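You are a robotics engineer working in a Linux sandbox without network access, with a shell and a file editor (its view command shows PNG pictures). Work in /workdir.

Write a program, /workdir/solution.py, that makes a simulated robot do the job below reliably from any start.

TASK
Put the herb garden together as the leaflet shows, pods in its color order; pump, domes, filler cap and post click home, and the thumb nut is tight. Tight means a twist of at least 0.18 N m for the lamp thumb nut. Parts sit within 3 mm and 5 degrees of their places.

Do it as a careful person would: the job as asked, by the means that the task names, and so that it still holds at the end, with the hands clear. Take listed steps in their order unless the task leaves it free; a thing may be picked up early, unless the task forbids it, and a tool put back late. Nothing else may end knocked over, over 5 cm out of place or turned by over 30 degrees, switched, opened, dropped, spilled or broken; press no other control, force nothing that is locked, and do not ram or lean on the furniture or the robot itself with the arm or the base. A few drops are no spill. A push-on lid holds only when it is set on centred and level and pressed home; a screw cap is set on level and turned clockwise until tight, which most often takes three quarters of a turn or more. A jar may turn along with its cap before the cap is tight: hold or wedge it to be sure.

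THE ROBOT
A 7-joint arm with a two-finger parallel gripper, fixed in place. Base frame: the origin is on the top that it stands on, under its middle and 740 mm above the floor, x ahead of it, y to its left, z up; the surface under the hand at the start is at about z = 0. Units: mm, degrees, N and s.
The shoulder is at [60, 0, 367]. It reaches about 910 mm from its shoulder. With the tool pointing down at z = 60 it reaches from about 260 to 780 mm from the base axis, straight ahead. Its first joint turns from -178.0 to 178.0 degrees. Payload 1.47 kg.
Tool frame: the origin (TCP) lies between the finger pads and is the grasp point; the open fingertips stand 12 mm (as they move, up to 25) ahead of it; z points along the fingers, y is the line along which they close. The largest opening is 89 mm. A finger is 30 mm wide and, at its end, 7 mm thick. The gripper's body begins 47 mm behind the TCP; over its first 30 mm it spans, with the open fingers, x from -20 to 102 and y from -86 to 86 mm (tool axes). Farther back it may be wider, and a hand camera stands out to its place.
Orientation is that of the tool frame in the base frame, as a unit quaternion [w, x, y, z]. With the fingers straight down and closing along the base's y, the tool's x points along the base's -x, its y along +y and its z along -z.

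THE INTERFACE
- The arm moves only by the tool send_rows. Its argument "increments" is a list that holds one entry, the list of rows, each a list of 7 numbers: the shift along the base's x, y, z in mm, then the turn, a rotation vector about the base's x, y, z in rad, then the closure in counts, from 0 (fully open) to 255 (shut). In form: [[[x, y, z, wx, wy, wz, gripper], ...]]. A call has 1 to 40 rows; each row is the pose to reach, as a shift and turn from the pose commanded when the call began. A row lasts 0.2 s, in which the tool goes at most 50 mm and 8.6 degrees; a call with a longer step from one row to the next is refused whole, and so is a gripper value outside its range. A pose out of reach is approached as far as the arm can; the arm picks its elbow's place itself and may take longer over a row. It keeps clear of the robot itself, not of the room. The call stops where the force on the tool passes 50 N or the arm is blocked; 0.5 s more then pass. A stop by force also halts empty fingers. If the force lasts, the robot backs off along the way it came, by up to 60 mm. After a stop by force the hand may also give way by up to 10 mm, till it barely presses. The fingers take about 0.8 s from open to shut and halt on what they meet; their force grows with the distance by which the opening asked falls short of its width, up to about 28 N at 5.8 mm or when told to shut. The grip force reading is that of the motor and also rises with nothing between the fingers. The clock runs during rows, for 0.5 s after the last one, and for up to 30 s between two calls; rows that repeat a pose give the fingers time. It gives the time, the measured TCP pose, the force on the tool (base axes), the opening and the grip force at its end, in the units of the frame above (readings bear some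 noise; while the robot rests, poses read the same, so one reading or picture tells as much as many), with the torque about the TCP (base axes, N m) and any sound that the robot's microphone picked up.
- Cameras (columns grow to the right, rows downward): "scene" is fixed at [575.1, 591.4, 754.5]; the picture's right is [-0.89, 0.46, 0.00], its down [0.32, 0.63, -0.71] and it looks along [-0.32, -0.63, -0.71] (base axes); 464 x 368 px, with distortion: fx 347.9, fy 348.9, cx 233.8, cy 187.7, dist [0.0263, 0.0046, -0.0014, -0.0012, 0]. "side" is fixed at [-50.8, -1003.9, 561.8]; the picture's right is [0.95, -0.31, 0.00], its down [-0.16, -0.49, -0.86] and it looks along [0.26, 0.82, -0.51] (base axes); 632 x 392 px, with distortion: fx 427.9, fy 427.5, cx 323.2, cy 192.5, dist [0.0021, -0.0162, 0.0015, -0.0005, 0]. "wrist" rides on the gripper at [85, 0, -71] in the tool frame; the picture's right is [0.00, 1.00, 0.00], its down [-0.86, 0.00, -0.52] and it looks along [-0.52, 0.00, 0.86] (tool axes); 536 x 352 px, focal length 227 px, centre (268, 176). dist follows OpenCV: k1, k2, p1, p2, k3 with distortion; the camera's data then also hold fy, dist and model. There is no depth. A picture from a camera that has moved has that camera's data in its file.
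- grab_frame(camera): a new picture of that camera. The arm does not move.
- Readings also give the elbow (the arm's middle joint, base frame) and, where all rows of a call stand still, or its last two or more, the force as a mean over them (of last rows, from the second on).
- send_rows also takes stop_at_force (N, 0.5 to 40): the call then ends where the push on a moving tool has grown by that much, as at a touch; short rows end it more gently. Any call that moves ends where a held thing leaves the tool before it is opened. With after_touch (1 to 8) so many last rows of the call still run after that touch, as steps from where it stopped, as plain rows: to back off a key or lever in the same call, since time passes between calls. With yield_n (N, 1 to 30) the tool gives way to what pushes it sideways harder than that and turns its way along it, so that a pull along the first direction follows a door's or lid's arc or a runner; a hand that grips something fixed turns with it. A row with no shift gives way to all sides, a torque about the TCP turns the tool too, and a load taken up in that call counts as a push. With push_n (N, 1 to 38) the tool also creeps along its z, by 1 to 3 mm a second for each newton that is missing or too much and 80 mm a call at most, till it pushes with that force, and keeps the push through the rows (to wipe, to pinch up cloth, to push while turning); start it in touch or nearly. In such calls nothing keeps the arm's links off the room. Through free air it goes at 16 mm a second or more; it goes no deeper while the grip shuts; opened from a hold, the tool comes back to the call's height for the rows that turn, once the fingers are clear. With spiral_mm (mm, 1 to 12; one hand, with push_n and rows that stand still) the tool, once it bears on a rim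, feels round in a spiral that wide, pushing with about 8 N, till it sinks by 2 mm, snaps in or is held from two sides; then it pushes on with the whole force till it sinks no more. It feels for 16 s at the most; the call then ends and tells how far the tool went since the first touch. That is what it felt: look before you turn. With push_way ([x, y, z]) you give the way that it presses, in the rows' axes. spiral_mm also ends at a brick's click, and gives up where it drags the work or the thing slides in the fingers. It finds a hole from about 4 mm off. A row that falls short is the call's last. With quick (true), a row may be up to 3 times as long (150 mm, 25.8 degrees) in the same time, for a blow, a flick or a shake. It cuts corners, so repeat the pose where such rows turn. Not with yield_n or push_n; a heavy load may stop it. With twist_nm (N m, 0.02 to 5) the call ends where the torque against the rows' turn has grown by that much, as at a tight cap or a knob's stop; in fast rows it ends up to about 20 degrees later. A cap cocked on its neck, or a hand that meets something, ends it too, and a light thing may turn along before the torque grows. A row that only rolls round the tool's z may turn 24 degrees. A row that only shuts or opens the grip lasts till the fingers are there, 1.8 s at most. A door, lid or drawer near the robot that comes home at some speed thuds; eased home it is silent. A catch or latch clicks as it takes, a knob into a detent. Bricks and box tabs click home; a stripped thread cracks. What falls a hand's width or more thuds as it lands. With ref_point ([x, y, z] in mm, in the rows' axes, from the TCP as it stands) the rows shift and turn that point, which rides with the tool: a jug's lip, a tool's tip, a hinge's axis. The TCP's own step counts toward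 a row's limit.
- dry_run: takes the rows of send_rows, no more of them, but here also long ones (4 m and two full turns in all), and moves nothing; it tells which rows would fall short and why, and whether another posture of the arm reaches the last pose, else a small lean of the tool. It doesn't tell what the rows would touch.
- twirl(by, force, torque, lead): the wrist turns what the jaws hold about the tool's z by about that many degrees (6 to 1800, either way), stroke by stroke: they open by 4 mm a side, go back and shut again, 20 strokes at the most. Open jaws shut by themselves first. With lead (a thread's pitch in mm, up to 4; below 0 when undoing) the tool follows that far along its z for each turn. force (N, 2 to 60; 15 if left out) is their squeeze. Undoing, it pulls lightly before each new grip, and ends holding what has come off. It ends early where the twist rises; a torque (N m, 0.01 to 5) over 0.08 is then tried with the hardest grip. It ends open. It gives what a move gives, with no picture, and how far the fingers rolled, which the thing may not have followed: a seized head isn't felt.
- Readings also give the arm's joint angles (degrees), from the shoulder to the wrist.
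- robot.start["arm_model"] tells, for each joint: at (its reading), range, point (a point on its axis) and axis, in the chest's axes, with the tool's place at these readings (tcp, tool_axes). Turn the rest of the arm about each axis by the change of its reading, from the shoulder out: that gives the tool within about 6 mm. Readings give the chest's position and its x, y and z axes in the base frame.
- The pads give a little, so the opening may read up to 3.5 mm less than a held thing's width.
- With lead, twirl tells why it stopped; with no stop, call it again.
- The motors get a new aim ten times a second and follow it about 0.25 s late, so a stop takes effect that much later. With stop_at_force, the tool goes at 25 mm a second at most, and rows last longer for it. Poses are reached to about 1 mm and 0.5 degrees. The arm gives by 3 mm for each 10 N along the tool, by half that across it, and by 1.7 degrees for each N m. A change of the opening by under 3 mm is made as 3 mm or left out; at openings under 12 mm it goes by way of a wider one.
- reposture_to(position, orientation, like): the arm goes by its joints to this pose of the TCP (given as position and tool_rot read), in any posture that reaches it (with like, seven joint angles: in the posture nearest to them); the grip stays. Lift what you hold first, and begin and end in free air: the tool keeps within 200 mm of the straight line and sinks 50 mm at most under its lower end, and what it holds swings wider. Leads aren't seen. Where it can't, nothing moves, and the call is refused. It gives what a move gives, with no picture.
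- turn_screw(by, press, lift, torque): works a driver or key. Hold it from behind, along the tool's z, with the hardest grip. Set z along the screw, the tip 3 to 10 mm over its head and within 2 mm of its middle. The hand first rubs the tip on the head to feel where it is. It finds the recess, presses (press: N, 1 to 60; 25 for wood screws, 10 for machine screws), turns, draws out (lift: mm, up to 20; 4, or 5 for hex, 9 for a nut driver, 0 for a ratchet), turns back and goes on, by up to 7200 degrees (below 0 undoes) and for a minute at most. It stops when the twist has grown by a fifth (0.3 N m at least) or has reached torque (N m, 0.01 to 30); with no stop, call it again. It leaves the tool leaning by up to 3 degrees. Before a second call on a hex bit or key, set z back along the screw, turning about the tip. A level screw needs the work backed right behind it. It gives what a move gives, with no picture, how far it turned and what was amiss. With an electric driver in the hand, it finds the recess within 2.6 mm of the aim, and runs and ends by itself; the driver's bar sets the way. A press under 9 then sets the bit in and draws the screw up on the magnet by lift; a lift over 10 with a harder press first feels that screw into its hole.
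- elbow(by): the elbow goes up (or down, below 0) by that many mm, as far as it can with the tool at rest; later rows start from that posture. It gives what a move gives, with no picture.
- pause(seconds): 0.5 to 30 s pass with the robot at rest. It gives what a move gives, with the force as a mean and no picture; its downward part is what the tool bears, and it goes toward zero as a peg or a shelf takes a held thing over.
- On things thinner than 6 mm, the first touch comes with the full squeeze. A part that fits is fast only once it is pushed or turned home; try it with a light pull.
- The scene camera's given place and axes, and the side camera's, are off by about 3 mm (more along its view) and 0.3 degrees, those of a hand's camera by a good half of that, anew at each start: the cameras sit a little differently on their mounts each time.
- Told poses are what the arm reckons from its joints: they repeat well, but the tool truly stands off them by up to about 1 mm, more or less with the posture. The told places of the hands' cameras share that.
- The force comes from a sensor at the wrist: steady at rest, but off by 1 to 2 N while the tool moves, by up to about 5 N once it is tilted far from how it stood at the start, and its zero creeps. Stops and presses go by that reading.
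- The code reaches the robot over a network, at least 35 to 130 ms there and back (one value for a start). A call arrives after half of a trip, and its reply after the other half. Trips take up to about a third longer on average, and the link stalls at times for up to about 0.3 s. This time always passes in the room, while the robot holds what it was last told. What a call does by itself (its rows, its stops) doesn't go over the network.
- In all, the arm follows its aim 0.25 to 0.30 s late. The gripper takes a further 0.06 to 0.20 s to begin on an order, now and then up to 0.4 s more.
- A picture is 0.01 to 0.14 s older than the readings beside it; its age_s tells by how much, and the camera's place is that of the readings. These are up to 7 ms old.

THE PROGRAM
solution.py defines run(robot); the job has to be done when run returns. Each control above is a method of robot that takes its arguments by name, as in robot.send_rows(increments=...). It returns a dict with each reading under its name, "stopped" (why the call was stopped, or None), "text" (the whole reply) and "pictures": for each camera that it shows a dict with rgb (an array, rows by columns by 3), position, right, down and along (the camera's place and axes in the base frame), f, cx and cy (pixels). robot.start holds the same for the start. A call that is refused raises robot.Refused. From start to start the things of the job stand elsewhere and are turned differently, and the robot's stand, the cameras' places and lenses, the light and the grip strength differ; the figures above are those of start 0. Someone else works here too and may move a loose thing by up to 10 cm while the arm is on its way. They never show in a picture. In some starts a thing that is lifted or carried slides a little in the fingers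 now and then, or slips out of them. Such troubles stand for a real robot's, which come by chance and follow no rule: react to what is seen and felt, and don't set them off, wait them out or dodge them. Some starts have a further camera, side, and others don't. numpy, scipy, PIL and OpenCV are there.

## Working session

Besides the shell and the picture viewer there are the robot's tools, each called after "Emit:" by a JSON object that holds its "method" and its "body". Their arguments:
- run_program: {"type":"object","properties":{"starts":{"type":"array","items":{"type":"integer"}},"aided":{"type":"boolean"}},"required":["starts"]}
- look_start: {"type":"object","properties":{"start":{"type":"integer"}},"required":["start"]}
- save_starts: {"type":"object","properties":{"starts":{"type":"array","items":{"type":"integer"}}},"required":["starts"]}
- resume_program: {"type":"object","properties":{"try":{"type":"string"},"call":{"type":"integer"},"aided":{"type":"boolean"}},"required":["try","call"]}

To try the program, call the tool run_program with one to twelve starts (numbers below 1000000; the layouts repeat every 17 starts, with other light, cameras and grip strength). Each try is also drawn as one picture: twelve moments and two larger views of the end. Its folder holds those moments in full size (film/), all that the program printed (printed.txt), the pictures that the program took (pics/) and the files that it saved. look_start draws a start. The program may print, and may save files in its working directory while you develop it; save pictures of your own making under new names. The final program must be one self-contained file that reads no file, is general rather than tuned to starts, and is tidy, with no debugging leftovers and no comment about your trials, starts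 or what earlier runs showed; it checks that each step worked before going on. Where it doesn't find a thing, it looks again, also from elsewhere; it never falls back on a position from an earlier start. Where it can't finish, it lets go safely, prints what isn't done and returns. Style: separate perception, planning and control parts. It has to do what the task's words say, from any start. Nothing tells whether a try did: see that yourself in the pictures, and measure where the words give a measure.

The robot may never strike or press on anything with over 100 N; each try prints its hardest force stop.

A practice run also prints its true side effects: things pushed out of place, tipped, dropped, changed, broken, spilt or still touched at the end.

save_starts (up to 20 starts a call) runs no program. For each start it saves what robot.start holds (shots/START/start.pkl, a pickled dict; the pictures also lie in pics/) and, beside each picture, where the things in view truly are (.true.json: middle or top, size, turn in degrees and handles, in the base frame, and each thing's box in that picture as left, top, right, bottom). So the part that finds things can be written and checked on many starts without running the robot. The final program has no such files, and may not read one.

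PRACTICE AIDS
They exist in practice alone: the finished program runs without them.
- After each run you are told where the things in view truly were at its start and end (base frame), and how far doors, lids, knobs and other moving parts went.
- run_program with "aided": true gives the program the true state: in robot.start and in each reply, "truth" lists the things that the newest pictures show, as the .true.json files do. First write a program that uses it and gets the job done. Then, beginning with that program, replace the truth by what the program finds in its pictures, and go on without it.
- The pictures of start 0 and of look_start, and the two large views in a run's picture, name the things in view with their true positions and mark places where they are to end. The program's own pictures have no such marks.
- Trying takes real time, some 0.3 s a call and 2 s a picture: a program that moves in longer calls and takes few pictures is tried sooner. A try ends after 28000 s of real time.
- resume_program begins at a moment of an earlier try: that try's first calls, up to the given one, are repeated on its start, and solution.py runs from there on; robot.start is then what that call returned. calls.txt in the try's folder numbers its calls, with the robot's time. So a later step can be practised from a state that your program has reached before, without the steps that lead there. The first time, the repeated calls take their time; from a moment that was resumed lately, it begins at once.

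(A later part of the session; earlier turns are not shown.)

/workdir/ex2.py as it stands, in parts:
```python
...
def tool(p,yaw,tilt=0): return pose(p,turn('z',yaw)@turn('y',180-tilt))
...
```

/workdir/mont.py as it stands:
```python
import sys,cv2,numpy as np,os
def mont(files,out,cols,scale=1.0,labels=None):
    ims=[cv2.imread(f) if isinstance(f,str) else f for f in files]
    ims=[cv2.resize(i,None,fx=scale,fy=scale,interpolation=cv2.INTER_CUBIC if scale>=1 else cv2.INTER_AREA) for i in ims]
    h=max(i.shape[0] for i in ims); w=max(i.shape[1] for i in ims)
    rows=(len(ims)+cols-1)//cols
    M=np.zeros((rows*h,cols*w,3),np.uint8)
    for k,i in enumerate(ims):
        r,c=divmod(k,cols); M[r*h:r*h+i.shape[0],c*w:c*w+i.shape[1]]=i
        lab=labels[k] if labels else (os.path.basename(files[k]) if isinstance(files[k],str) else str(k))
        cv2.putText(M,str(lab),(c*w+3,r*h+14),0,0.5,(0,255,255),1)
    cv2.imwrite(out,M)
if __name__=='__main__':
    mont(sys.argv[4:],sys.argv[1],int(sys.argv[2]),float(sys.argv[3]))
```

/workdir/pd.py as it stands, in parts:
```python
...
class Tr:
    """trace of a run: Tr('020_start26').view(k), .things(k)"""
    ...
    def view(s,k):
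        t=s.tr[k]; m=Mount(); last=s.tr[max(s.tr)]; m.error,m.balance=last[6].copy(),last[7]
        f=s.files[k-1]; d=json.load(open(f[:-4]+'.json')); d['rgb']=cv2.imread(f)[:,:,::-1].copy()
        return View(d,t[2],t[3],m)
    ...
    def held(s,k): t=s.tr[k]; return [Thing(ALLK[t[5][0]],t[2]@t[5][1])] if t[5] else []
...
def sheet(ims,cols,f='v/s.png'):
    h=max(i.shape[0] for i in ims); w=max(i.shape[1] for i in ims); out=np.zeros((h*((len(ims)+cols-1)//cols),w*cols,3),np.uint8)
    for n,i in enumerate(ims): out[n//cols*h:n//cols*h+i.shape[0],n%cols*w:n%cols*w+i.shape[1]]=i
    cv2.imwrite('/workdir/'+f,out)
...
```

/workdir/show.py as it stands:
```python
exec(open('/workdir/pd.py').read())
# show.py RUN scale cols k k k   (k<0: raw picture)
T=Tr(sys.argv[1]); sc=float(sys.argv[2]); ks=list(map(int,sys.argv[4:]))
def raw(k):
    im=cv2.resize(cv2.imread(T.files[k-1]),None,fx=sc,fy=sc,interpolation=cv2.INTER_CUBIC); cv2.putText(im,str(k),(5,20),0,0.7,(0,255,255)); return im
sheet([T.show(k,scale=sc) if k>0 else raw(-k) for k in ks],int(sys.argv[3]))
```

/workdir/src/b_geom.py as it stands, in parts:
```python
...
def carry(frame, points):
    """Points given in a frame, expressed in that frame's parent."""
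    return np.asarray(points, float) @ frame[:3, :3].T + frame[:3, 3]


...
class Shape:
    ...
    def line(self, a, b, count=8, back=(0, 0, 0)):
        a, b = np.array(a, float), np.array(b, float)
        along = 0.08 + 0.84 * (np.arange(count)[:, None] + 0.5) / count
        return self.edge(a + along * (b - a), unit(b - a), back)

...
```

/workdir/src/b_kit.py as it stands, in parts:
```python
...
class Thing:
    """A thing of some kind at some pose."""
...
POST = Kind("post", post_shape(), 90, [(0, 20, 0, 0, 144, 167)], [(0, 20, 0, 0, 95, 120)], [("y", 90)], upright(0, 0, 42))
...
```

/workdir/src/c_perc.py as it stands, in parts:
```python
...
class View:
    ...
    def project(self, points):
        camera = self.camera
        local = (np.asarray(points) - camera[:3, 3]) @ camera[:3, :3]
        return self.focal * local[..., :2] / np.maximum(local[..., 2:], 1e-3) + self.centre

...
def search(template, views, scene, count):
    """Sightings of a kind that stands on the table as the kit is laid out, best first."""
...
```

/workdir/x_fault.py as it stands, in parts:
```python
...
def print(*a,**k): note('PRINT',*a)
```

View /workdir/v/s.png

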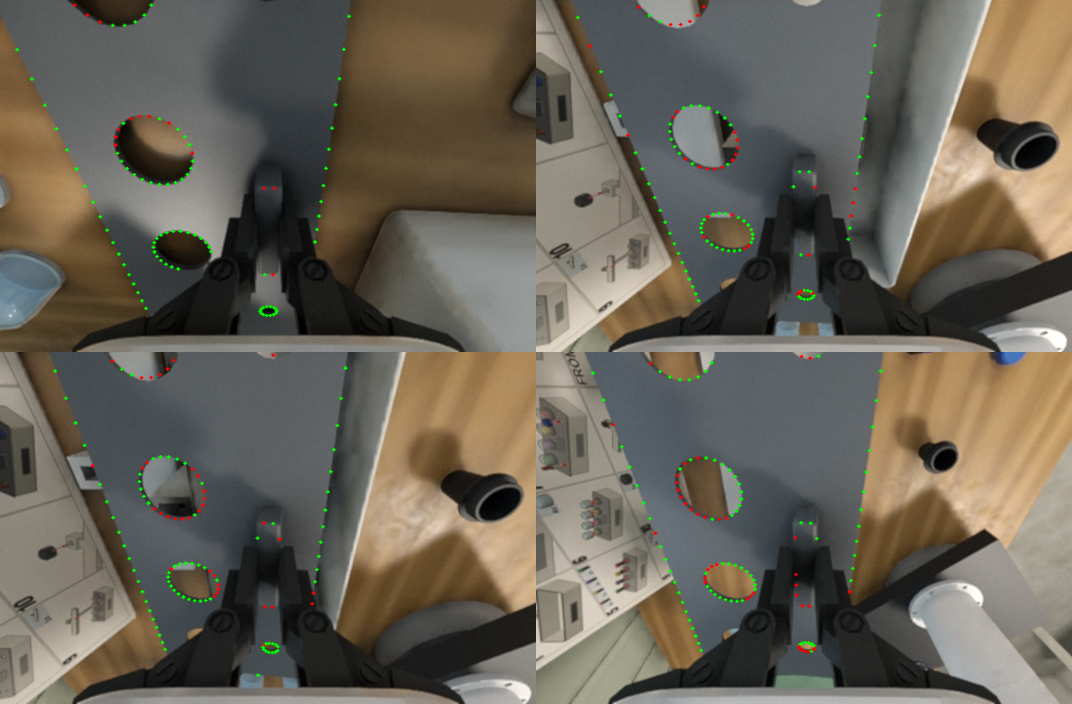

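```bash
cd /workdir && cat > sl.py <<'E'
import re,glob,sys,numpy as np
for f in sorted(glob.glob('runs/%s*/log.txt'%sys.argv[1])):
    cur=None; out=[]; last=None
    for l in open(f):
        m=re.search(r'\] plan (\S+ ?\S*) \(',l)
        if m: cur=m.group(1)
        m=re.search(r'slide \[(.*?)\] \[(.*?)\] s(\S+) n(\d+)',l)
        if m:
            d=np.array(m.group(1).split(),float); r=np.array(m.group(2).split(),float); s=float(m.group(3))
            if (np.linalg.norm(d)>3.2 or s<0.45) and cur!=last: out.append(f'{cur}:{d.round().astype(int).tolist()} r{np.linalg.norm(r):.0f} s{s}'.replace(', ',',')); last=cur
    print(f[5:16],' | '.join(out))
E
for r in 026 030 034; do python3 sl.py $r; done
```

```text
026_start34 
026_start35 
026_start39 
026_start40 post:[5,-1,0] r2 s0.63
026_start41 
026_start43 post:[0,4,0] r1 s0.71
030_start44 deck:[-1,0,-3] r0 s0.87 | gauge:[-1,-5,0] r3 s0.84 | post:[0,-4,4] r2 s0.8 | lamp:[-1,4,-3] r2 s0.79
030_start45 deck:[1,-2,-8] r2 s0.8 | green pod:[0,-2,3] r0 s0.88
030_start46 filler cap:[1,1,3] r0 s0.44 | post:[3,3,-9] r2 s0.68
030_start47 pump:[-2,-1,-2] r1 s0.62 | filler cap:[0,0,-1] r2 s0.4
030_start48 
030_start49 
030_start50 
030_start51 green pod:[2,-1,-3] r2 s0.74 | gauge:[4,1,0] r3 s0.7
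034_start52 deck:[0,0,0] r0 s0.18
034_start53 pump:[2,-1,-7] r1 s0.7 | dome 2:[1,-1,-4] r3 s0.71 | dome 3:[1,-2,-4] r4 s0.71
034_start54 basket 2:[0,0,0] r0 s0.43 | gauge:[2,3,0] r2 s0.84
034_start55 
034_start56 
034_start57 
034_start58 
034_start59 basket 4:[-3,-2,-1] r3 s0.83
034_start60 
034_start61 dome 2:[2,-1,1] r2 s0.34 | post:[1,-8,-1] r3 s0.75 | lamp:[0,3,-2] r0 s0.61
034_start62 post:[3,2,1] r2 s0.73
034_start63 basket 1:[1,0,1] r2 s0.37 | post:[0,-6,0] r2 s0.64
```

```bash
cd /workdir && awk '/plan dome 2/,/plan dome 3/' runs/034_start61/log.txt | cut -c6-170 | sed 's/^ *[0-9]*\] *//' | head -50; echo ....; awk '/plan post/,/plan thumb/' runs/034_start61/log.txt | cut -c6-200 | sed 's/^ *[0-9]*\] *//' | head -90
```

```text
plan dome 2 ('0.8 tilt 0 at', [321.0, 144.0], '', 'lean 0')
sight pic 62 dome m0.37 s0.66 n88 d [ 0.3 -0.2] 0.0
feel True off [0.1 0.3 0.4] z29.5 F[-0.  0. -0.] w63.6 
grasp z27.9 F[-0. -0. -0.] w44.9 
slide [-0.3  0.1  0.6] [-0.5 -0.8 -0. ] s0.63 n53
garden pic 64 True s0.55 n305 tank [-0.1 -0.3] 0.0 base [-0.5  0.1]
feel True off [0.3 0.1 0.9] z150.2 F[-0. -0. -0.] w45.5 
feel False off [ 0.2 -0.5 15.3] z134.6 F[-0. -0.  0.] w45.5 : the force on the
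reply None stopped in row 8: it sank and bears again, or is held from two sides; the commanded pose is now the measured one w 45.1 
push 9 {'spiral_mm': 5} moved [-3.2 -0.8 -6.4] z128.2 F[-0. -0.  0.] w45.1 : it sank and bear
PRINT dome 2: the part stops 6 mm above its seat
slide [ 1.8 -0.6  0.6] [0.6 1.6 0. ] s0.34 n54
garden pic 65 True s0.43 n277 tank [-0.  -0.4] 0.1 base [-1.7 -1.8]
feel True off [ 0.4 -0.   0.3] z149.5 F[-0.  0.  0.] w45.1 
feel False off [ 0.3 -0.1 20.4] z139.6 F[-0.  0.  0.] w45.1 : the force on the
reply None stopped in row 8: it sank and bears again, or is held from two sides; the commanded pose is now the measured one w 45.1 
push 9 {'spiral_mm': 5} moved [-1.   0.1 -7.1] z132.5 F[-1.  0.  0.] w45.1 : it sank and bear
PRINT dome 2: the part stops 10 mm above its seat
slide [-0.1  0.1  2.6] [-0.7 -3.3 -0. ] s0.82 n50
feel True off [-0.4  0.8 -0.4] z44.9 F[-0.  0. -0.] w45.1 
feel False off [0.3 0.1 9.1] z26.4 F[-0.  0.  0.] w45.1 : the force on the
garden pic 68 True s0.53 n1232 tank [-0.  -0.6] -0.0 base [-0.  -0.6]
look_for dome [ 109.6 -496.    18.4]
swing off [ 7. -0. -7.  0.  1. -0. -0.]
garden pic 71 True s0.50 n1504 tank [-0.1  0.1] -0.1 base [-0.1  0.1]
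cand pic 71 3 views dome m0.74 s0.20 [ 110. -499.   24.] lean 90
cand pic 71 3 views dome m0.74 s0.19 [ 109. -499.   24.] lean 90
cand pic 71 3 views dome m0.68 s0.24 [ 111. -496.   23.] lean 89
cand pic 74 6 views dome m0.72 s0.62 [ 109. -496.   18.] lean 0
cand pic 74 6 views dome m0.70 s0.26 [ 110. -493.   18.] lean 179
looked; lack []
plan dome 2 ('0.3 tilt 0 at', [109.0, -496.0], '', 'lean 0')
sight pic 75 dome m0.40 s0.67 n89 d [ 0.1 -0.1] 0.0
feel True off [-0.3  0.7  0.4] z29.5 F[-0.  0. -0.] w62.7 
grasp z28.9 F[-0.  0. -0.] w45.5 
slide [0. 0. 0.] [0. 0. 0.] s0.75 n54
garden pic 77 True s0.42 n287 tank [-0.4  0.6] -0.0 base [1.1 0.1]
feel True off [-0.4  0.  -0.5] z150.4 F[-0.  0. -1.] w46.9 
feel False off [ 0.1 -0.1  4.7] z125.6 F[-0.  0.  0.] w46.9 : the force on the
bear 8.0 k7.0 moved [-0.2  0.5 -0.4] [[0,0,2],[0,1,5],[0,0,5],[0,0,5],[0,1,7],[1,0,0]]
garden pic 78 True s0.43 n387 tank [-0.1 -0.1] 0.1 base [-0.1 -0.1]
sight pic 78 dome m0.84 s0.69 n67 d [0.4 1.4] 0.0
press dome 2
feel False off [ 0.5 -0.7  6.5] z158.8 F[-0.  0.  0.] w0.0 : the force on the
reply snap None w 0.0 
bear 40.0 k7.0 moved [-0.1  0.1 -1.2] [[0,0,2],[0,0,4],[0,2,8],[0,2,10],[0,2,12],[-1,2,14],[0,3,16],[0,1,15],[-1,1,17],[0,3,19],[0,0,0]]
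top 0.3 True
plan dome 3 ('0.7 tilt 12 at', [231.0, 215.0], '', 'lean 0')
....
plan post ('0.7 tilt 12 at', [399.0, -454.0], '', 'lean 0')
sight pic 95 post m0.23 s0.66 n75 d [ 0.4 -0.8] -0.7
feel True off [ 0.3 -0.4  0.6] z211.3 F[-0.  0.  0.] w36.1 
grasp z210.1 F[-0.  0.  0.] w20.0 
slide [ 1.2 -8.1 -0.6] [-2.8 -0.4  0.1] s0.75 n55
garden pic 97 True s0.47 n295 tank [ 0.5 -0.2] -0.0 base [ 0.5 -0.2]
feel True off [-0.7  0.6 -0.7] z258.1 F[-0.  0. -1.] w20.0 
feel False off [ 0.4 -0.1 38.7] z255.8 F[-1.  1.  1.] w20.0 : the force on the
push 9 {'spiral_mm': 5} moved [ 2.8  4.2 -1. ] z254.8 F[-4. -0.  8.] w20.0 
PRINT post: the part stops 35 mm above its seat
slide [8.3 0.3 0.9] [-0.1 -2.7  0.2] s0.76 n55
garden pic 98 True s0.59 n401 tank [-0.5  0.3] -0.0 base [-0.5  0.3]
feel True off [ 0.4  0.  -0.4] z256.9 F[-0.  0. -1.] w20.0 
feel False off [ 0.1 -1.  39. ] z254.6 F[-1.  0.  0.] w20.0 : the force on the
push 9 {'spiral_mm': 5} moved [ 4.3  3.6 -1.5] z253.1 F[-1. -1.  8.] w20.0 
PRINT post: the part stops 34 mm above its seat
slide [-0.9 -0.3  0.3] [-0.5  0.2  0.2] s0.75 n54
feel True off [-0.  -0.4  2.6] z232.4 F[-1.  1.  4.] w20.0 
feel False off [-0.  -0.3 30.6] z232.4 F[-1.  0.  1.] w20.0 : the force on the
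garden pic 101 True s0.59 n1136 tank [-0.1 -0.1] -0.1 base [-0.1 -0.1]
look_for post [ 399.4 -454.2  143.7]
garden pic 104 True s0.59 n997 tank [ 0.2 -0.3] 0.0 base [ 0.2 -0.3]
find_again holder True [-0.1  0.   0. ]
sight pic 104 post m0.07 s0.12 n244 d [ 0.1 -2.1] 1.7
cand pic 104 3 views post m0.63 s0.49 [ 485. -579.   15.] lean 90
cand pic 104 3 views post m0.30 s0.35 [ 255. -284.  192.] lean 37
cand pic 104 3 views post m0.38 s0.10 [ 149. -377.  190.] lean 16
cand pic 107 6 views post m0.59 s0.42 [ 486. -580.   15.] lean 89
cand pic 107 6 views post m0.51 s0.16 [ 489. -558.   37.] lean 104
looked; lack []
plan post ('5.5 tilt 124 at', [486.0, -580.0], 'stage lean 90', 'lean 89')
sight pic 108 post m0.80 s0.61 n48 d [ 0.1 -0.3] -1.0
feel True off [-0.2 -0.2 -0. ] z35.9 F[-0. -0.  0.] w36.1 
grasp z35.8 F[-0.  0.  1.] w20.0 
slide [ 0.2  0.9 -6.4] [-0.5 -0.6 -0.1] s0.79 n24
feel True off [ 0.3 -0.5  0.2] z55.3 F[ 0.  0. -1.] w20.0 
feel False off [-0.2 -0.4  9.1] z36.2 F[-0. -0.  1.] w20.0 : the force on the
plan post ('4.0 tilt 56 at', [134.0, -521.0], 'stage lean 0', 'lean 90')
sight pic 111 post m0.91 s0.66 n51 d [-1.7 -0.1] 180.0
feel True off [ 0.3  0.7 -0.5] z30.0 F[0. 0. 0.] w36.1 
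grasp z30.0 F[-0.  0.  0.] w20.0 
slide [-1.9 -0.8  0.3] [-0.5  0.2  0.1] s0.78 n39
feel True off [-0.5 -0.1 -0.1] z132.0 F[ 0. -0. -1.] w20.0 
feel False off [-0.2  0.7  7.9] z112.0 F[-0. -1.  0.] w20.0 : the force on the
plan post ('0.9 tilt 0 at', [134.0, -496.0], '', 'lean 0')
sight pic 114 post m0.13 s0.69 n87 d [1.6 0.9] -0.3
feel True off [0.2 1.2 0. ] z169.0 F[-0.  0.  0.] w36.3 
grasp z169.3 F[-0.  0.  0.] w20.0 
refused it found no way there; nothing moved [-66.   6. -16. 109.   2.  65. 105.] [-83. -51.  17. 154.  13.  76.  96.]
slide [-0.1  0.6  0.6] [ 0.   0.2 -0. ] s0.75 n53
garden pic 116 True s0.62 n467 tank [-0.1  0.4] -0.0 base [-0.1  0.4]
feel True off [ 0.1  0.  -0.1] z258.6 F[-0.  0. -1.] w20.0 
feel False off [ 0.3 -0.2  3.2] z220.2 F[-1.  1.  1.] w20.0 : the force on the
reply snap None w 20.0 
bear 22.0 k10.1 moved [ 1.1  0.7 -1.2] [[-1,0,0],[-1,1,2],[-1,1,4],[0,1,4],[-1,1,6],[-1,2,9],[-1,2,11],[-1,1,10],[-1,2,13],[-1,2,14],[-1,2,14],[-1,2,16],[-1,2,17],[0,2,18],[-1,2,18],[-1,
plan lamp ('2.7 tilt 12 at', [427.0, -258.0], '', 'lean 0')
refused it found no way there; nothing moved [-82. -51.  18. 161.  15.  68.  96.] [-83. -52.  17. 155.  13.  76.  96.]
reply None the arm was blocked (arm near the robot's body); the commanded pose is now the measured one w 48.4 [-83. -52.  16. 155.  13.  76.  96.]
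PRINT lamp: the arm fell short of its way (the arm was blocked (arm near the robot's body); the commanded pose is now the measured one)
plan lamp ('1.1 tilt 0 at', [427.0, -258.0], 'stage lean 0', 'lean 0')
reply None the arm was blocked (arm near the robot's body); the commanded pose is now the measured one w 48.4 [-83. -52.  16. 155.  13.  76.  96.]
PRINT lamp: the arm fell short of its way (the arm was blocked (arm near the robot's body); the commanded pose is now the measured one)
plan lamp ('2.5 tilt 22 at', [427.0, -258.0], 'stage lean 0', 'lean 0')
sight pic 117 lamp m0.92 s0.82 n36 d [0.1 0. ] -0.3
feel True off [ 0.4 -0.4  0.1] z30.2 F[-0. -0. -0.] w48.4 
grasp z30.0 F[-0.  0.  1.] w31.9 
reply thud stopped in row 7: the held thing left the tool; the commanded pose is now the measured one w 0.0 
PRINT lamp: the part has left the fingers
look_for lamp [ 426.7 -258.7   97.5]
swing off [ 13.   0. -13.  -0.  -1.   0.   0.]
swing off [ 18.   1. -18.  -0.  -1.   0.   1.]
garden pic 121 True s0.55 n1142 tank [0.  0.2] 0.0 base [0.  0.2]
cand pic 121 3 views lamp m0.79 s0.70 [ 454. -254.   12.] lean 0
cand pic 121 3 views lamp m0.79 s0.70 [ 454. -254.   12.] lean 0
cand pic 121 3 views lamp m0.79 s0.70 [ 454. -254.   12.] lean 0
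swing off [ 9. -0. -9.  0.  1.  0. -1.]
cand pic 124 6 views lamp m0.82 s0.74 [ 454. -254.   12.] lean 0
cand pic 124 6 views lamp m0.83 s0.72 [ 454. -254.   12.] lean 0
looked; lack []
plan lamp ('3.4 tilt 0 at', [454.0, -254.0], 'stage lean 0', 'lean 0')
sight pic 125 lamp m0.89 s0.81 n44 d [ 0.2 -0. ] -0.2
feel True off [ 0.8 -0.3 -0.1] z33.5 F[-0.  0. -0.] w48.4 
grasp z34.3 F[-0.  0.  1.] w31.9 
slide [-0.2  3.2 -2.1] [0.2 0.3 0. ] s0.61 n25
feel True off [0.7 0.6 0.2] z56.6 F[-0.  0. -2.] w31.9 
feel False off [0.4 0.1 6.4] z34.8 F[-0.  0. -2.] w31.9 : the force on the
plan lamp ('2.2 tilt 32 at', [457.0, 149.0], '', 'lean 0')
sight pic 128 lamp m0.94 s0.91 n44 d [ 0.2 -1.6] 0.2
feel True off [ 0.2 -0.3  0.3] z30.9 F[-0.  0. -0.] w47.5 
grasp z30.4 F[-0. -0.  1.] w31.9 
```

```bash
cd /workdir && python3 - <<'E'
exec(open('/workdir/pd.py').read())
for run,ks in (('034_start61',range(95,101)),):
  T=Tr(run)
  for k in ks:
    print(k,len(T.tr[k][8]),[(t['name'],t['centre'],t.get('tilt'),t['yaw']) for t in T.tr[k][8] if 'post' in t['name']],[np.round(h.middle) for h in T.held(k)])
print([t['name'] for t in T.tr[97][8]]); print(T.tr[97][8][-1])
E
awk '/plan post/,/plan lamp/' runs/034_start63/log.txt | cut -c6-150 | sed 's/^ *[0-9]*\] *//' | head -40;  python3 show.py 034_start61 1.0 2 96 97 98 99
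```

```text
95 16 [] []
96 16 [] []
97 16 [] [array([ 172., -212.,  209.])]
98 16 [] [array([ 177., -211.,  209.])]
99 16 [] [array([ 400., -459.,  230.])]
100 16 [] []
['herb garden tank', 'planting deck', 'grow basket', 'basil seed pod', 'grow basket', 'chive seed pod', 'grow basket', 'dill seed pod', 'grow basket', 'thyme seed pod', 'water gauge', 'grow lamp', 'water pump', 'grow dome', 'grow dome', 'grow dome']
{'name': 'grow dome', 'centre': [145.0, -276.0, 114.0], 'size': [47.0, 47.0, 38.0], 'yaw': 61.0, 'tilt': 0, 'foot_top_z': [95.0, 133.0]}
plan post ('0.0 tilt 0 at', [396.0, -469.0], '', 'lean 0')
sight pic 107 post m0.18 s0.51 n75 d [1.1 0.9] -0.3
feel True off [ 0.2  0.2 -0.5] z210.5 F[-0.  1.  0.] w36.4 
grasp z211.1 F[0. 1. 0.] w20.0 
slide [ 0.5 -5.5 -0.5] [-1.8 -0.1 -0. ] s0.64 n36
garden pic 109 True s0.53 n447 tank [ 0.5 -0.7] -0.2 base [ 0.5 -0.7]
feel True off [ 0.3  0.1 -0.9] z258.8 F[-0.  0. -0.] w20.0 
feel False off [ 0.  -0.6 38.8] z256.8 F[0. 0. 0.] w20.0 : the force on the
push 9 {'spiral_mm': 5} moved [ 2.8  5.  -1.3] z255.5 F[-3. -1.  9.] w20.0 
PRINT post: the part stops 35 mm above its seat
slide [ 4.5 -2.8  0.4] [-0.9 -1.7 -0. ] s0.74 n37
garden pic 110 True s0.52 n488 tank [ 0.2 -0. ] -0.0 base [ 0.2 -0. ]
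feel True off [ 0.6 -0.3 -0.4] z258.4 F[ 0.  1. -0.] w20.0 
feel False off [-0.4  0.1 38.2] z255.3 F[0. 0. 1.] w20.0 : the force on the
push 9 {'spiral_mm': 5} moved [ 4.1  3.5 -1.6] z253.7 F[-1. -2.  7.] w20.0 
PRINT post: the part stops 34 mm above its seat
slide [ 1.4  3.2 -0.5] [1.1 0.5 0.1] s0.59 n37
feel False off [ 0.5 -0.4  4.3] z235.9 F[0. 0. 1.] w20.0 : the force on the
feel False off [ 0.7 -0.6 32.3] z235.9 F[-0.  1.  1.] w20.0 : the force on the
garden pic 113 True s0.56 n1143 tank [-0.8 -0.4] -0.2 base [-0.8 -0.4]
look_for post [ 396.5 -469.4  143.7]
garden pic 116 True s0.53 n783 tank [ 0.1 -0.8] -0.1 base [ 0.1 -0.8]
find_again holder True [-0.2 -0.1  0. ]
sight pic 116 post m0.03 s0.07 n228 d [ 1. -1.] 0.2
cand pic 116 3 views post m0.35 s0.31 [ 600. -396.  196.] lean 22
cand pic 116 3 views post m0.26 s0.38 [ 280. -472.   47.] lean 114
cand pic 116 3 views post m0.36 s0.18 [ 605. -402.  223.] lean 19
cand pic 119 6 views post m0.10 s0.17 [ 615. -399.  158.] lean 29
cand pic 119 6 views post m0.03 s0.12 [ 595. -388.  148.] lean 154
cand pic 122 6 views post m0.37 s0.11 [ 264. -469.   31.] lean 104
cand pic 122 6 views post m0.36 s0.11 [ 227. -374.  189.] lean 41
find_again holder True [-0.  -0.1  0. ]
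sight pic 129 post m0.04 s0.05 n347 d [ 0.2 -0.6] 1.3
cand pic 129 10 views post m0.36 s0.31 [ 284. -472.   44.] lean 111
cand pic 129 10 views post m0.35 s0.13 [ 582. -403.  169.] lean 36
cand pic 129 10 views post m0.27 s0.11 [ -73. -188.   93.] lean 134
cand pic 132 13 views post m0.29 s0.19 [ 282. -474.   46.] lean 113
cand pic 132 13 views post m0.26 s0.12 [ 259. -387.  188.] lean 29
find_again holder True [-0.1  0.1  0. ]
sight pic 137 post m0.06 s0.05 n523 d [ 0.2 -0.9] 0.4
```

View /workdir/v/s.png

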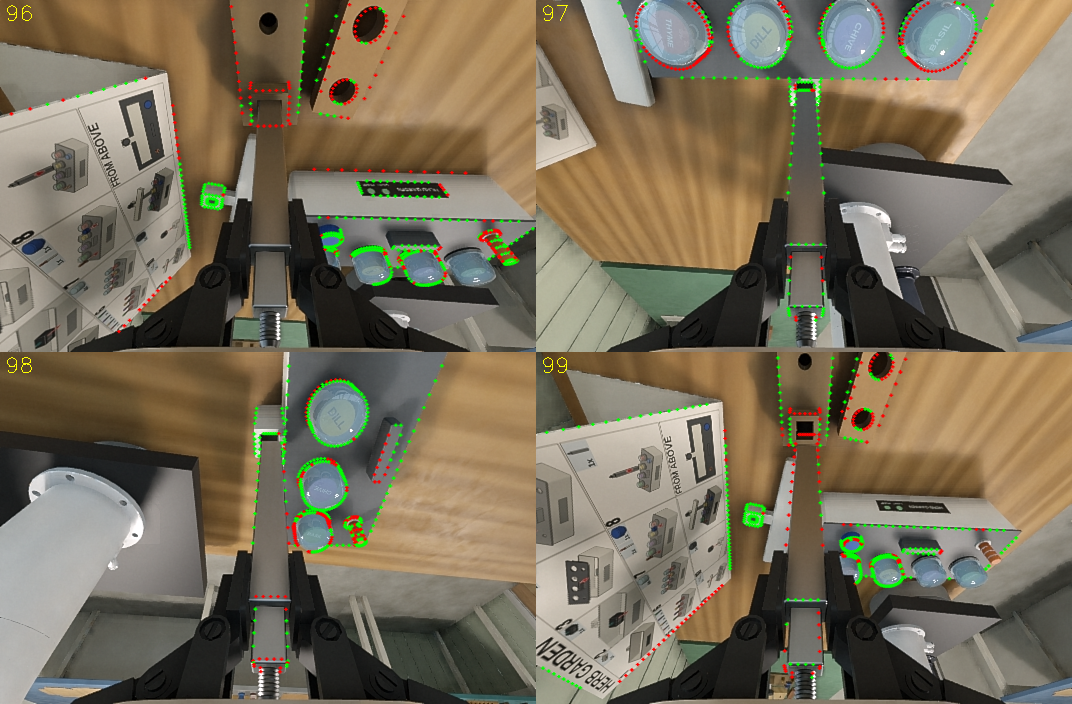

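```bash
cd /workdir && cat > t61.py <<'E'
exec(open('/workdir/pd.py').read())
ims=[]
for d in sorted(glob.glob('/workdir/runs/034_*')+glob.glob('/workdir/runs/026_*')):
    try: T=Tr(os.path.basename(d))
    except Exception: continue
    ks=[k for k in T.tr if T.tr[k][5] and T.tr[k][5][0]=='post' and k<=len(T.files)]
    if not ks: continue
    g=T.tr[ks[0]][5][1]
    for k in ks[:3]:
        if k>ks[0]+2: continue
        v=T.view(k); t=Thing(POST,v.tool@g); c=carry(t.pose,[(a,b,0) for a in (-10,10) for b in (-10,10)]); px=v.project(c); px=px[np.argsort(px[:,1])[:2]]; m=px.mean(0)
        x0,y0=(m-(25,25)).astype(int); im=cv2.resize((v.rgb[y0:y0+50,x0:x0+50,::-1]*255).astype(np.uint8),None,fx=3.4,fy=3.4,interpolation=cv2.INTER_CUBIC)
        for p in px:
            q=(p-(x0,y0)+.5)*3.4; s=np.sign(p[0]-m[0]); cv2.line(im,(int(q[0]+s*4),int(q[1])),(int(q[0]+s*22),int(q[1])),(0,0,255),1)
        cv2.putText(im,d[-2:]+':%d'%k,(2,12),0,0.45,(0,255,255)); ims.append(im)
sheet(ims,7)
E
python3 t61.py
```

```text
(no output)
```

View /workdir/v/s.png

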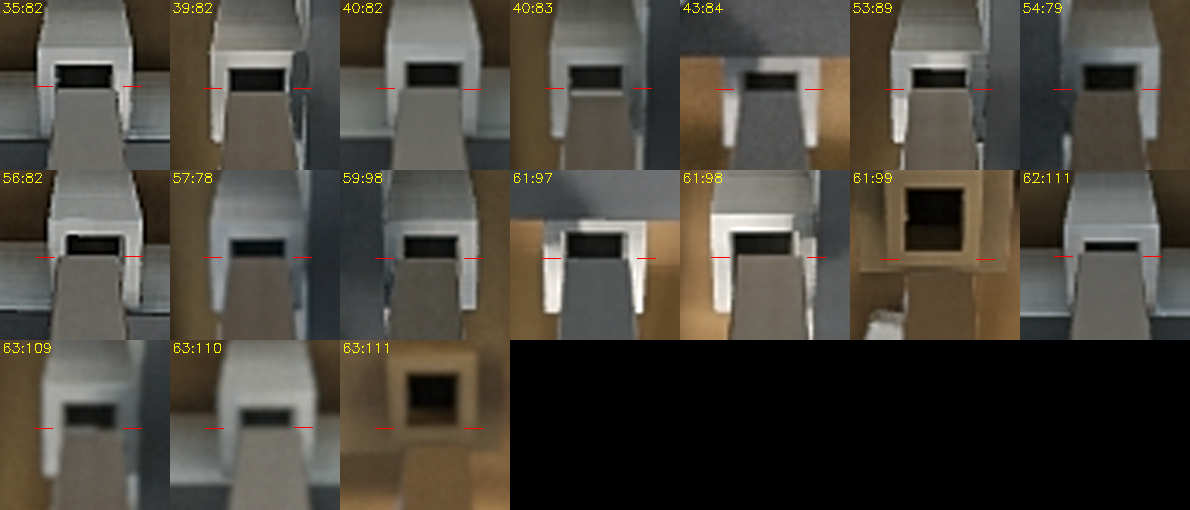

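```bash
cd /workdir && for s in 55 58 60; do ls runs/034_start$s | tr '\n' ' '; tail -2 runs/034_start$s/log.txt | cut -c1-150; done; L(){ awk "/$2/,/$3/" runs/$1/log.txt | cut -c1-190 | sed 's/^\[[ 0-9]*\] *//' | head -$4; }; L 034_start62 'plan deck' 'plan basket 1' 60 | grep -v cand; echo ...; L 034_start62 'plan lamp' 'plan thumb' 12; echo ...;  L 034_start63 'plan gauge' 'plan filler' 22; echo ...; L 034_start53 'plan pump' 'plan deck' 14
```

```text
log.txt pics printed.txt solution.py trace.pkl log.txt pics printed.txt solution.py trace.pkl log.txt pics printed.txt scene.pkl solution.py trace.pkl [  38  202] survey 14 pics lack [] ['green pod', 'purple pod', 'yellow pod', 'red pod'] mount [0.71, -0.86, 2.06, 0.12, -0.11, -0.11]
[  38  206] plan pump ('0.6 tilt 0 at', [18.0, -619.0], '', 'lean 0')
plan deck ('2.5 tilt 22 at', [176.0, 258.0], '', 'lean 0')
swing off [-16.  -0.  16.  -0.  -0.   0.   0.]
sight pic 22 deck m0.90 s0.55 n139 d [ 0.2 -1.3] -0.3
feel False off [0.1 0.3 3.5] z52.6 F[0. 1. 0.] w28.0 : the force on the
PRINT deck: the fingers met something on their way to the part
look_for deck [176.5 256.3  17.5]
garden pic 25 True s0.71 n291 tank [0.9 0.8] -0.2 base [0.9 0.8]
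looked; lack []
plan deck ('3.6 tilt 0 at', [178.0, 258.0], '', 'lean 0')
sight pic 29 deck m0.91 s0.45 n145 d [-1.4 -0.6] -0.1
feel False off [-0.  -0.3  6.3] z52.2 F[-0. -0.  1.] w27.6 : the force on the
PRINT deck: the fingers met something on their way to the part
look_for deck [176.5 257.1  17.5]
garden pic 32 True s0.73 n285 tank [-0.1  0.1] -0.0 base [-0.1  0.1]
looked; lack []
plan deck ('3.9 tilt 12 at', [178.0, 258.0], '', 'lean 0')
swing off [-7. -0.  7.  0. -0. -0.  0.]
sight pic 36 deck m0.81 s0.45 n111 d [-2.4  0.6] 0.7
feel False off [-0.3  0.2  4.5] z52.4 F[ 0.  0. -0.] w28.4 : the force on the
PRINT deck: the fingers met something on their way to the part
look_for deck [175.6 258.5  17.5]
garden pic 39 True s0.73 n283 tank [ 0.3 -0.2] 0.0 base [ 0.3 -0.2]
looked; lack []
plan deck ('5.3 tilt 22 at', [177.0, 258.0], '', 'lean 0')
sight pic 43 deck m0.87 s0.55 n141 d [-1.3 -1.8] -0.4
feel False off [0.5 0.7 7. ] z53.7 F[-0.  0.  2.] w28.0 : the force on the
PRINT deck: the fingers met something on their way to the part
look_for deck [176.1 256.2  17.5]
garden pic 46 True s0.74 n290 tank [-0.2  0.1] 0.0 base [-0.2  0.1]
looked; lack []
plan deck ('5.6 tilt 32 at', [178.0, 258.0], '', 'lean 0')
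sight pic 50 deck m0.76 s0.52 n99 d [-1.9  0.7] 0.5
feel True off [-0.6  0.3  0.8] z45.7 F[ 0.  0. -0.] w27.6 
grasp z44.8 F[1. 0. 0.] w12.0 
slide [-0.8  0.2  0.5] [ 1.1 -0.1  0.1] s0.68 n95
garden pic 52 True s0.46 n37 tank [-0.2  0.1] 0.0 base [-0.2  0.1]
feel True off [-0.7  0.5 -0. ] z137.4 F[ 0.  0. -2.] w12.0 
feel False off [ 0.7 -0.1  9.6] z131.0 F[ 0.  0. -1.] w12.4 : the force on the
feel True off [0.  0.5 0.2] z137.6 F[ 0.  0. -2.] w12.0 
feel False off [-0.2  0.7 11.2] z132.6 F[ 0. -0. -1.] w12.0 : the force on the
...
plan lamp ('2.0 tilt 12 at', [464.0, 161.0], '', 'lean 0')
sight pic 113 lamp m0.82 s0.82 n49 d [-1.4 -2.1] 0.3
reply None stopped in row 11: the arm was blocked (forearm on something outside); the commanded pose is now the measured one w 48.0 [ 17.  26.   8. 139.  25.   3. -49.]
reply None stopped in row 4: the arm was blocked (forearm on something outside); the commanded pose is now the measured one w 48.0 [ 16.  26.   8. 138.  25.   2. -49.]
reply None stopped in row 4: the arm was blocked (forearm on something outside); the commanded pose is now the measured one w 48.0 [ 16.  27.   8. 138.  24.   2. -48.]
reply None stopped in row 4: the arm was blocked (forearm on something outside); the commanded pose is now the measured one w 48.0 [ 16.  24.   8. 138.  24.   3. -48.]
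feel False off [23.9  6.  59.2] z88.4 F[-0. -0. -0.] w48.0 : the arm was bloc
PRINT lamp: the fingers met something on their way to the part
look_for lamp [462.4 159.3  12. ]
swing off [-9.  0.  9. -0.  0.  0. -0.]
garden pic 116 True s0.47 n1519 tank [-1.4 -0.1] -0.1 base [-1.4 -0.1]
cand pic 116 3 views lamp m0.83 s0.67 [465. 161.  12.] lean 0
...
plan gauge ('1.6 tilt 22 at', [396.0, -534.0], '', 'lean 0')
sight pic 82 gauge m0.52 s0.35 n84 d [ 0.3 -0.1] 0.0
PRINT gauge: the part is not where it was
look_for gauge [ 395.9 -534.1   57.3]
garden pic 85 True s0.50 n357 tank [-0.3  0. ] -0.1 base [-0.3  0. ]
find_again holder False [0. 0. 0.]
cand pic 85 3 views gauge m0.36 s0.23 [ 300. -280.  138.] lean 85
cand pic 85 3 views gauge m0.44 s0.06 [ 556. -376.   10.] lean 85
cand pic 85 3 views gauge m0.20 s0.21 [ 312. -306.  126.] lean 91
cand pic 88 6 views gauge m0.10 s0.08 [ 272. -237.  120.] lean 162
cand pic 88 6 views gauge m-0.02 s0.13 [ 276. -293.  125.] lean 159
find_again holder True [-0.  -0.2 -0. ]
sight pic 95 gauge m0.34 s0.50 n402 d [ 0.3 -0.1] 0.0
looked; lack []
plan gauge ('2.0 tilt 32 at', [396.0, -534.0], '', 'lean 0')
sight pic 96 gauge m0.52 s0.37 n85 d [-1.4 -0.2] 0.0
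PRINT gauge: the part is not where it was
look_for gauge [ 396.1 -534.4   57.3]
garden pic 99 True s0.53 n348 tank [ 0.2 -0.1] -0.1 base [ 0.2 -0.1]
find_again holder True [ 0.3 -0.1 -0. ]
sight pic 99 gauge m0.33 s0.58 n231 d [0.7 0. ] 0.0
looked; lack []
...
plan pump ('2.3 tilt 32 at', [254.0, -781.0], 'stage lean 0', 'lean 0')
sight pic 14 pump m0.00 s0.10 n48 d [-1.9  0.8] 0.7
PRINT pump: the part is not where it was
look_for pump [ 254.3 -781.2   20. ]
garden pic 16 True s0.00 n0 tank [0. 0.] 0.0 base [0. 0.]
cand pic 16 2 views pump m0.62 s0.72 [ 225. -725.   20.] lean 0
cand pic 16 2 views pump m0.62 s0.72 [ 225. -725.   20.] lean 0
cand pic 16 2 views pump m0.47 s0.21 [ 218. -721.   31.] lean 90
cand pic 19 5 views pump m0.67 s0.57 [ 224. -725.   20.] lean 0
cand pic 19 5 views pump m0.66 s0.57 [ 224. -725.   20.] lean 0
looked; lack []
plan pump ('0.9 tilt 12 at', [224.0, -725.0], 'stage lean 0', 'lean 0')
sight pic 20 pump m0.56 s0.80 n60 d [-0.   0.4] -0.1
feel True off [ 0.1 -0.2 -0.9] z38.0 F[0. 0. 0.] w52.1 
```

```bash
cd /workdir && free -m | head -2; cat src/d_kin.py | sed -n 1,102p; python3 - <<'E'
import re,glob,collections,numpy as np
D=collections.defaultdict(list)
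for f in glob.glob('runs/034*/log.txt'):
    for l in open(f):
        m=re.search(r'sight pic (\d+) (.*?) m(\S+) s(\S+) n(\d+)',l)
        if m: D[m.group(2).split()[-1]].append((float(m.group(4)),float(m.group(3)),f[14:16]))
for k,v in D.items(): print(k,len(v),'s',sorted(v)[:5],'m',sorted(x[1] for x in v)[:4])
E
```

```text
               total        used        free      shared  buff/cache   available
Mem:            3984         300        3753          13         108        3684


# =============================================================================
# 3. Planning
# =============================================================================

# ---- The arm ----------------------------------------------------------------

SHOULDER = np.array([60.0, 0.0, 367.0])
UPPER_ARM, ELBOW_OFFSET = 293.0, 52.5
FOREARM, FOREARM_OFFSET = 342.5, 77.5
WRIST_OFFSET, WRIST_TO_TCP = 76.0, 247.0

# The joint ranges that plans keep to, and how near to their ends a joint begins to strain.
JOINT_LOW = np.array([-170.0, -100, -100, 42, -120, -8, -165])
JOINT_HIGH = np.array([170.0, 110, 100, 179.5, 120, 165, 165])
JOINT_EASE = np.array([20.0, 20, 30, 25, 40, 20, 35])


def dot(a, b):
    return (a * b).sum(axis=-1)


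def tool_pose(place, yaw, tilt=0.0):
    """The tool pointing down with its camera looking along the yaw; a tilt swings the fingers that way."""
    return pose(place, turn("z", yaw) @ turn("y", 180 - tilt))


def forward(joints):
    """Frames of the upper arm, forearm, wrist and tool for seven joint angles."""
    q = joints
    upper = pose(SHOULDER, turn("z", q[0]) @ turn("y", q[1]) @ turn("z", q[2]))
    fore = upper @ pose((ELBOW_OFFSET, 0, UPPER_ARM), turn("y", q[3] - 180) @ turn("x", 180))
    wrist = fore @ pose((FOREARM_OFFSET, 0, FOREARM), turn("z", q[4]) @ turn("y", -q[5]))
    return upper, fore, wrist, wrist @ pose((WRIST_OFFSET, 0, WRIST_TO_TCP), turn("z", q[6]))


def postures(tool):
    """Elbow-up ways to reach a tool pose: joint angles, swivels and elbow places, by the roll of the last joint."""
    tool_x, tool_y, tool_z = tool[:3, :3].T
    roll = np.radians(np.arange(-165.0, 166.0, 3.0))[:, None]
    offset = np.cos(roll) * tool_x - np.sin(roll) * tool_y
    hinge = -np.sin(roll) * tool_x - np.cos(roll) * tool_y
    reach = tool[:3, 3] - WRIST_TO_TCP * tool_z - WRIST_OFFSET * offset - SHOULDER
    length = np.linalg.norm(reach, axis=1)
    line = reach / length[:, None]
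    by_sine = UPPER_ARM * FOREARM_OFFSET + ELBOW_OFFSET * FOREARM
    by_cosine = UPPER_ARM * FOREARM - ELBOW_OFFSET * FOREARM_OFFSET
    squares = UPPER_ARM ** 2 + ELBOW_OFFSET ** 2 + FOREARM ** 2 + FOREARM_OFFSET ** 2
    cosine = (squares - length ** 2) / (2 * np.hypot(by_sine, by_cosine))
    bend = np.arccos(np.clip(cosine, -1, 1)) - np.arctan2(by_sine, by_cosine)
    s, c = np.sin(bend), np.cos(bend)
    a = (UPPER_ARM + FOREARM_OFFSET * s - FOREARM * c) / length
    b = (ELBOW_OFFSET + FOREARM_OFFSET * c + FOREARM * s) / length
    top = unit(UP - line[:, 2:] * line)
    side = np.cross(line, top)
    share = np.hypot(dot(top, hinge), dot(side, hinge))
    needed = (s * b - c * a) * dot(line, hinge) / ((c * b + s * a) * np.maximum(share, 1e-9))
    middle, spread = np.arctan2(dot(side, hinge), dot(top, hinge)), np.arccos(np.clip(needed, -1, 1))
    one, other = wrap(middle + spread, 2 * np.pi), wrap(middle - spread, 2 * np.pi)
    swivel = np.where(np.abs(one) < np.abs(other), one, other)
    out = np.cos(swivel)[:, None] * top + np.sin(swivel)[:, None] * side
    upper, across = a[:, None] * line + b[:, None] * out, b[:, None] * line - a[:, None] * out
    fore, fore_across = s[:, None] * across - c[:, None] * upper, c[:, None] * across + s[:, None] * upper
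    sign = np.where(dot(upper[:, :2], across[:, :2]) >= 0, 1.0, -1.0)
    q1 = np.arctan2(sign * upper[:, 1], sign * upper[:, 0])
    q2 = sign * np.arccos(np.clip(upper[:, 2], -1, 1))
    pitch_axis = np.c_[-np.sin(q1), np.cos(q1), 0 * q1]
    q3 = np.arctan2(dot(across, pitch_axis), dot(across, np.cross(pitch_axis, upper)))
    q6 = np.arctan2(dot(offset, fore), fore @ tool_z)
    rolled = np.cos(q6)[:, None] * offset - np.sin(q6)[:, None] * tool_z
    q5 = np.arctan2(dot(rolled, np.cross(fore, fore_across)), dot(rolled, fore_across))
    joints = np.degrees(np.c_[q1, q2, q3, np.pi - bend, q5, q6, roll])
    real = (np.abs(cosine) < 1) & (np.abs(needed) < 1)
    return joints[real], np.degrees(swivel[real]), (SHOULDER + UPPER_ARM * upper + ELBOW_OFFSET * across)[real]


def squeeze(room, ease):
    """Cost of having little room: 0 with as much as the ease, 1 with none, infinite with less."""
    return np.where(room < 0, np.inf, np.maximum(1 - room / ease, 0) ** 2)


def easiest_posture(tool):
    """Strain and joint angles of the easiest way to reach a tool pose; the strain is infinite out of reach."""
    joints, swivels, elbows = postures(tool)
    if not len(joints):
        return np.inf, None
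    to_elbow, to_pole = (elbows - SHOULDER)[:, :2], POLE - SHOULDER[:2]
    nearest = np.clip(to_elbow @ to_pole / np.maximum(dot(to_elbow, to_elbow), 1), 0, 1)[:, None] * to_elbow
    strains = squeeze(np.minimum(joints - JOINT_LOW, JOINT_HIGH - joints), JOINT_EASE).sum(axis=1)
    strains += 1.5 * squeeze(np.linalg.norm(nearest - to_pole, axis=1) - 105, 60) + (swivels / 35) ** 2
    strains += (joints[:, 2] / 170) ** 2 + (joints[:, 4] / 140) ** 2
    strains[np.abs(swivels) > 55] = np.inf
    return strains.min(), joints[strains.argmin()]


def arm_balls(joints):
    """Middles and radii of balls that cover the arm from the elbow to the gripper."""
    _, fore, wrist, _ = forward(joints)
    middles = np.vstack([carry(fore, [(0, 0, 0), (77, 0, 110), (77, 0, 190), (77, 0, 270)]),
                         carry(wrist, [(0, 0, 0), (76, 0, 0), (76, 0, 55)])])
    return middles, np.array([60, 48, 48, 48, 54, 50, 44])
pump 17 s [(0.1, 0.0, '53'), (0.54, 0.57, '63'), (0.55, 0.98, '62'), (0.6, 0.65, '63'), (0.6, 0.74, '62')] m [0.0, 0.53, 0.56, 0.56]
deck 21 s [(0.45, 0.81, '62'), (0.45, 0.91, '62'), (0.52, 0.76, '62'), (0.55, 0.87, '62'), (0.55, 0.9, '62')] m [0.55, 0.57, 0.63, 0.65]
basket 68 s [(0.42, 0.96, '63'), (0.49, 0.78, '63'), (0.49, 0.88, '57'), (0.5, 0.76, '63'), (0.52, 0.93, '57')] m [0.61, 0.61, 0.62, 0.62]
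pod 66 s [(0.42, 0.95, '63'), (0.53, 0.91, '63'), (0.53, 0.91, '63'), (0.54, 0.94, '62'), (0.55, 0.9, '63')] m [0.61, 0.64, 0.64, 0.65]
dome 63 s [(0.42, 0.89, '62'), (0.49, 0.96, '61'), (0.5, 0.93, '57'), (0.51, 0.95, '62'), (0.53, 0.59, '63')] m [0.3, 0.37, 0.37, 0.4]
gauge 20 s [(0.35, 0.52, '63'), (0.37, 0.52, '63'), (0.43, 0.47, '57'), (0.43, 0.59, '63'), (0.44, 0.47, '63')] m [0.33, 0.34, 0.47, 0.47]
cap 10 s [(0.58, 0.44, '56'), (0.59, 0.9, '61'), (0.62, 0.46, '63'), (0.63, 0.46, '61'), (0.69, 0.52, '57')] m [0.44, 0.46, 0.46, 0.49]
post 23 s [(0.05, 0.04, '63'), (0.05, 0.06, '63'), (0.05, 0.07, '63'), (0.07, 0.03, '63'), (0.12, 0.07, '61')] m [0.03, 0.04, 0.06, 0.07]
lamp 19 s [(0.59, 0.9, '63'), (0.68, 0.9, '54'), (0.7, 0.95, '63'), (0.7, 0.97, '62'), (0.72, 0.97, '61')] m [0.81, 0.82, 0.82, 0.82]
nut 13 s [(0.49, 0.56, '63'), (0.54, 0.56, '63'), (0.57, 0.7, '62'), (0.6, 0.67, '62'), (0.63, 0.65, '57')] m [0.51, 0.56, 0.56, 0.58]
```

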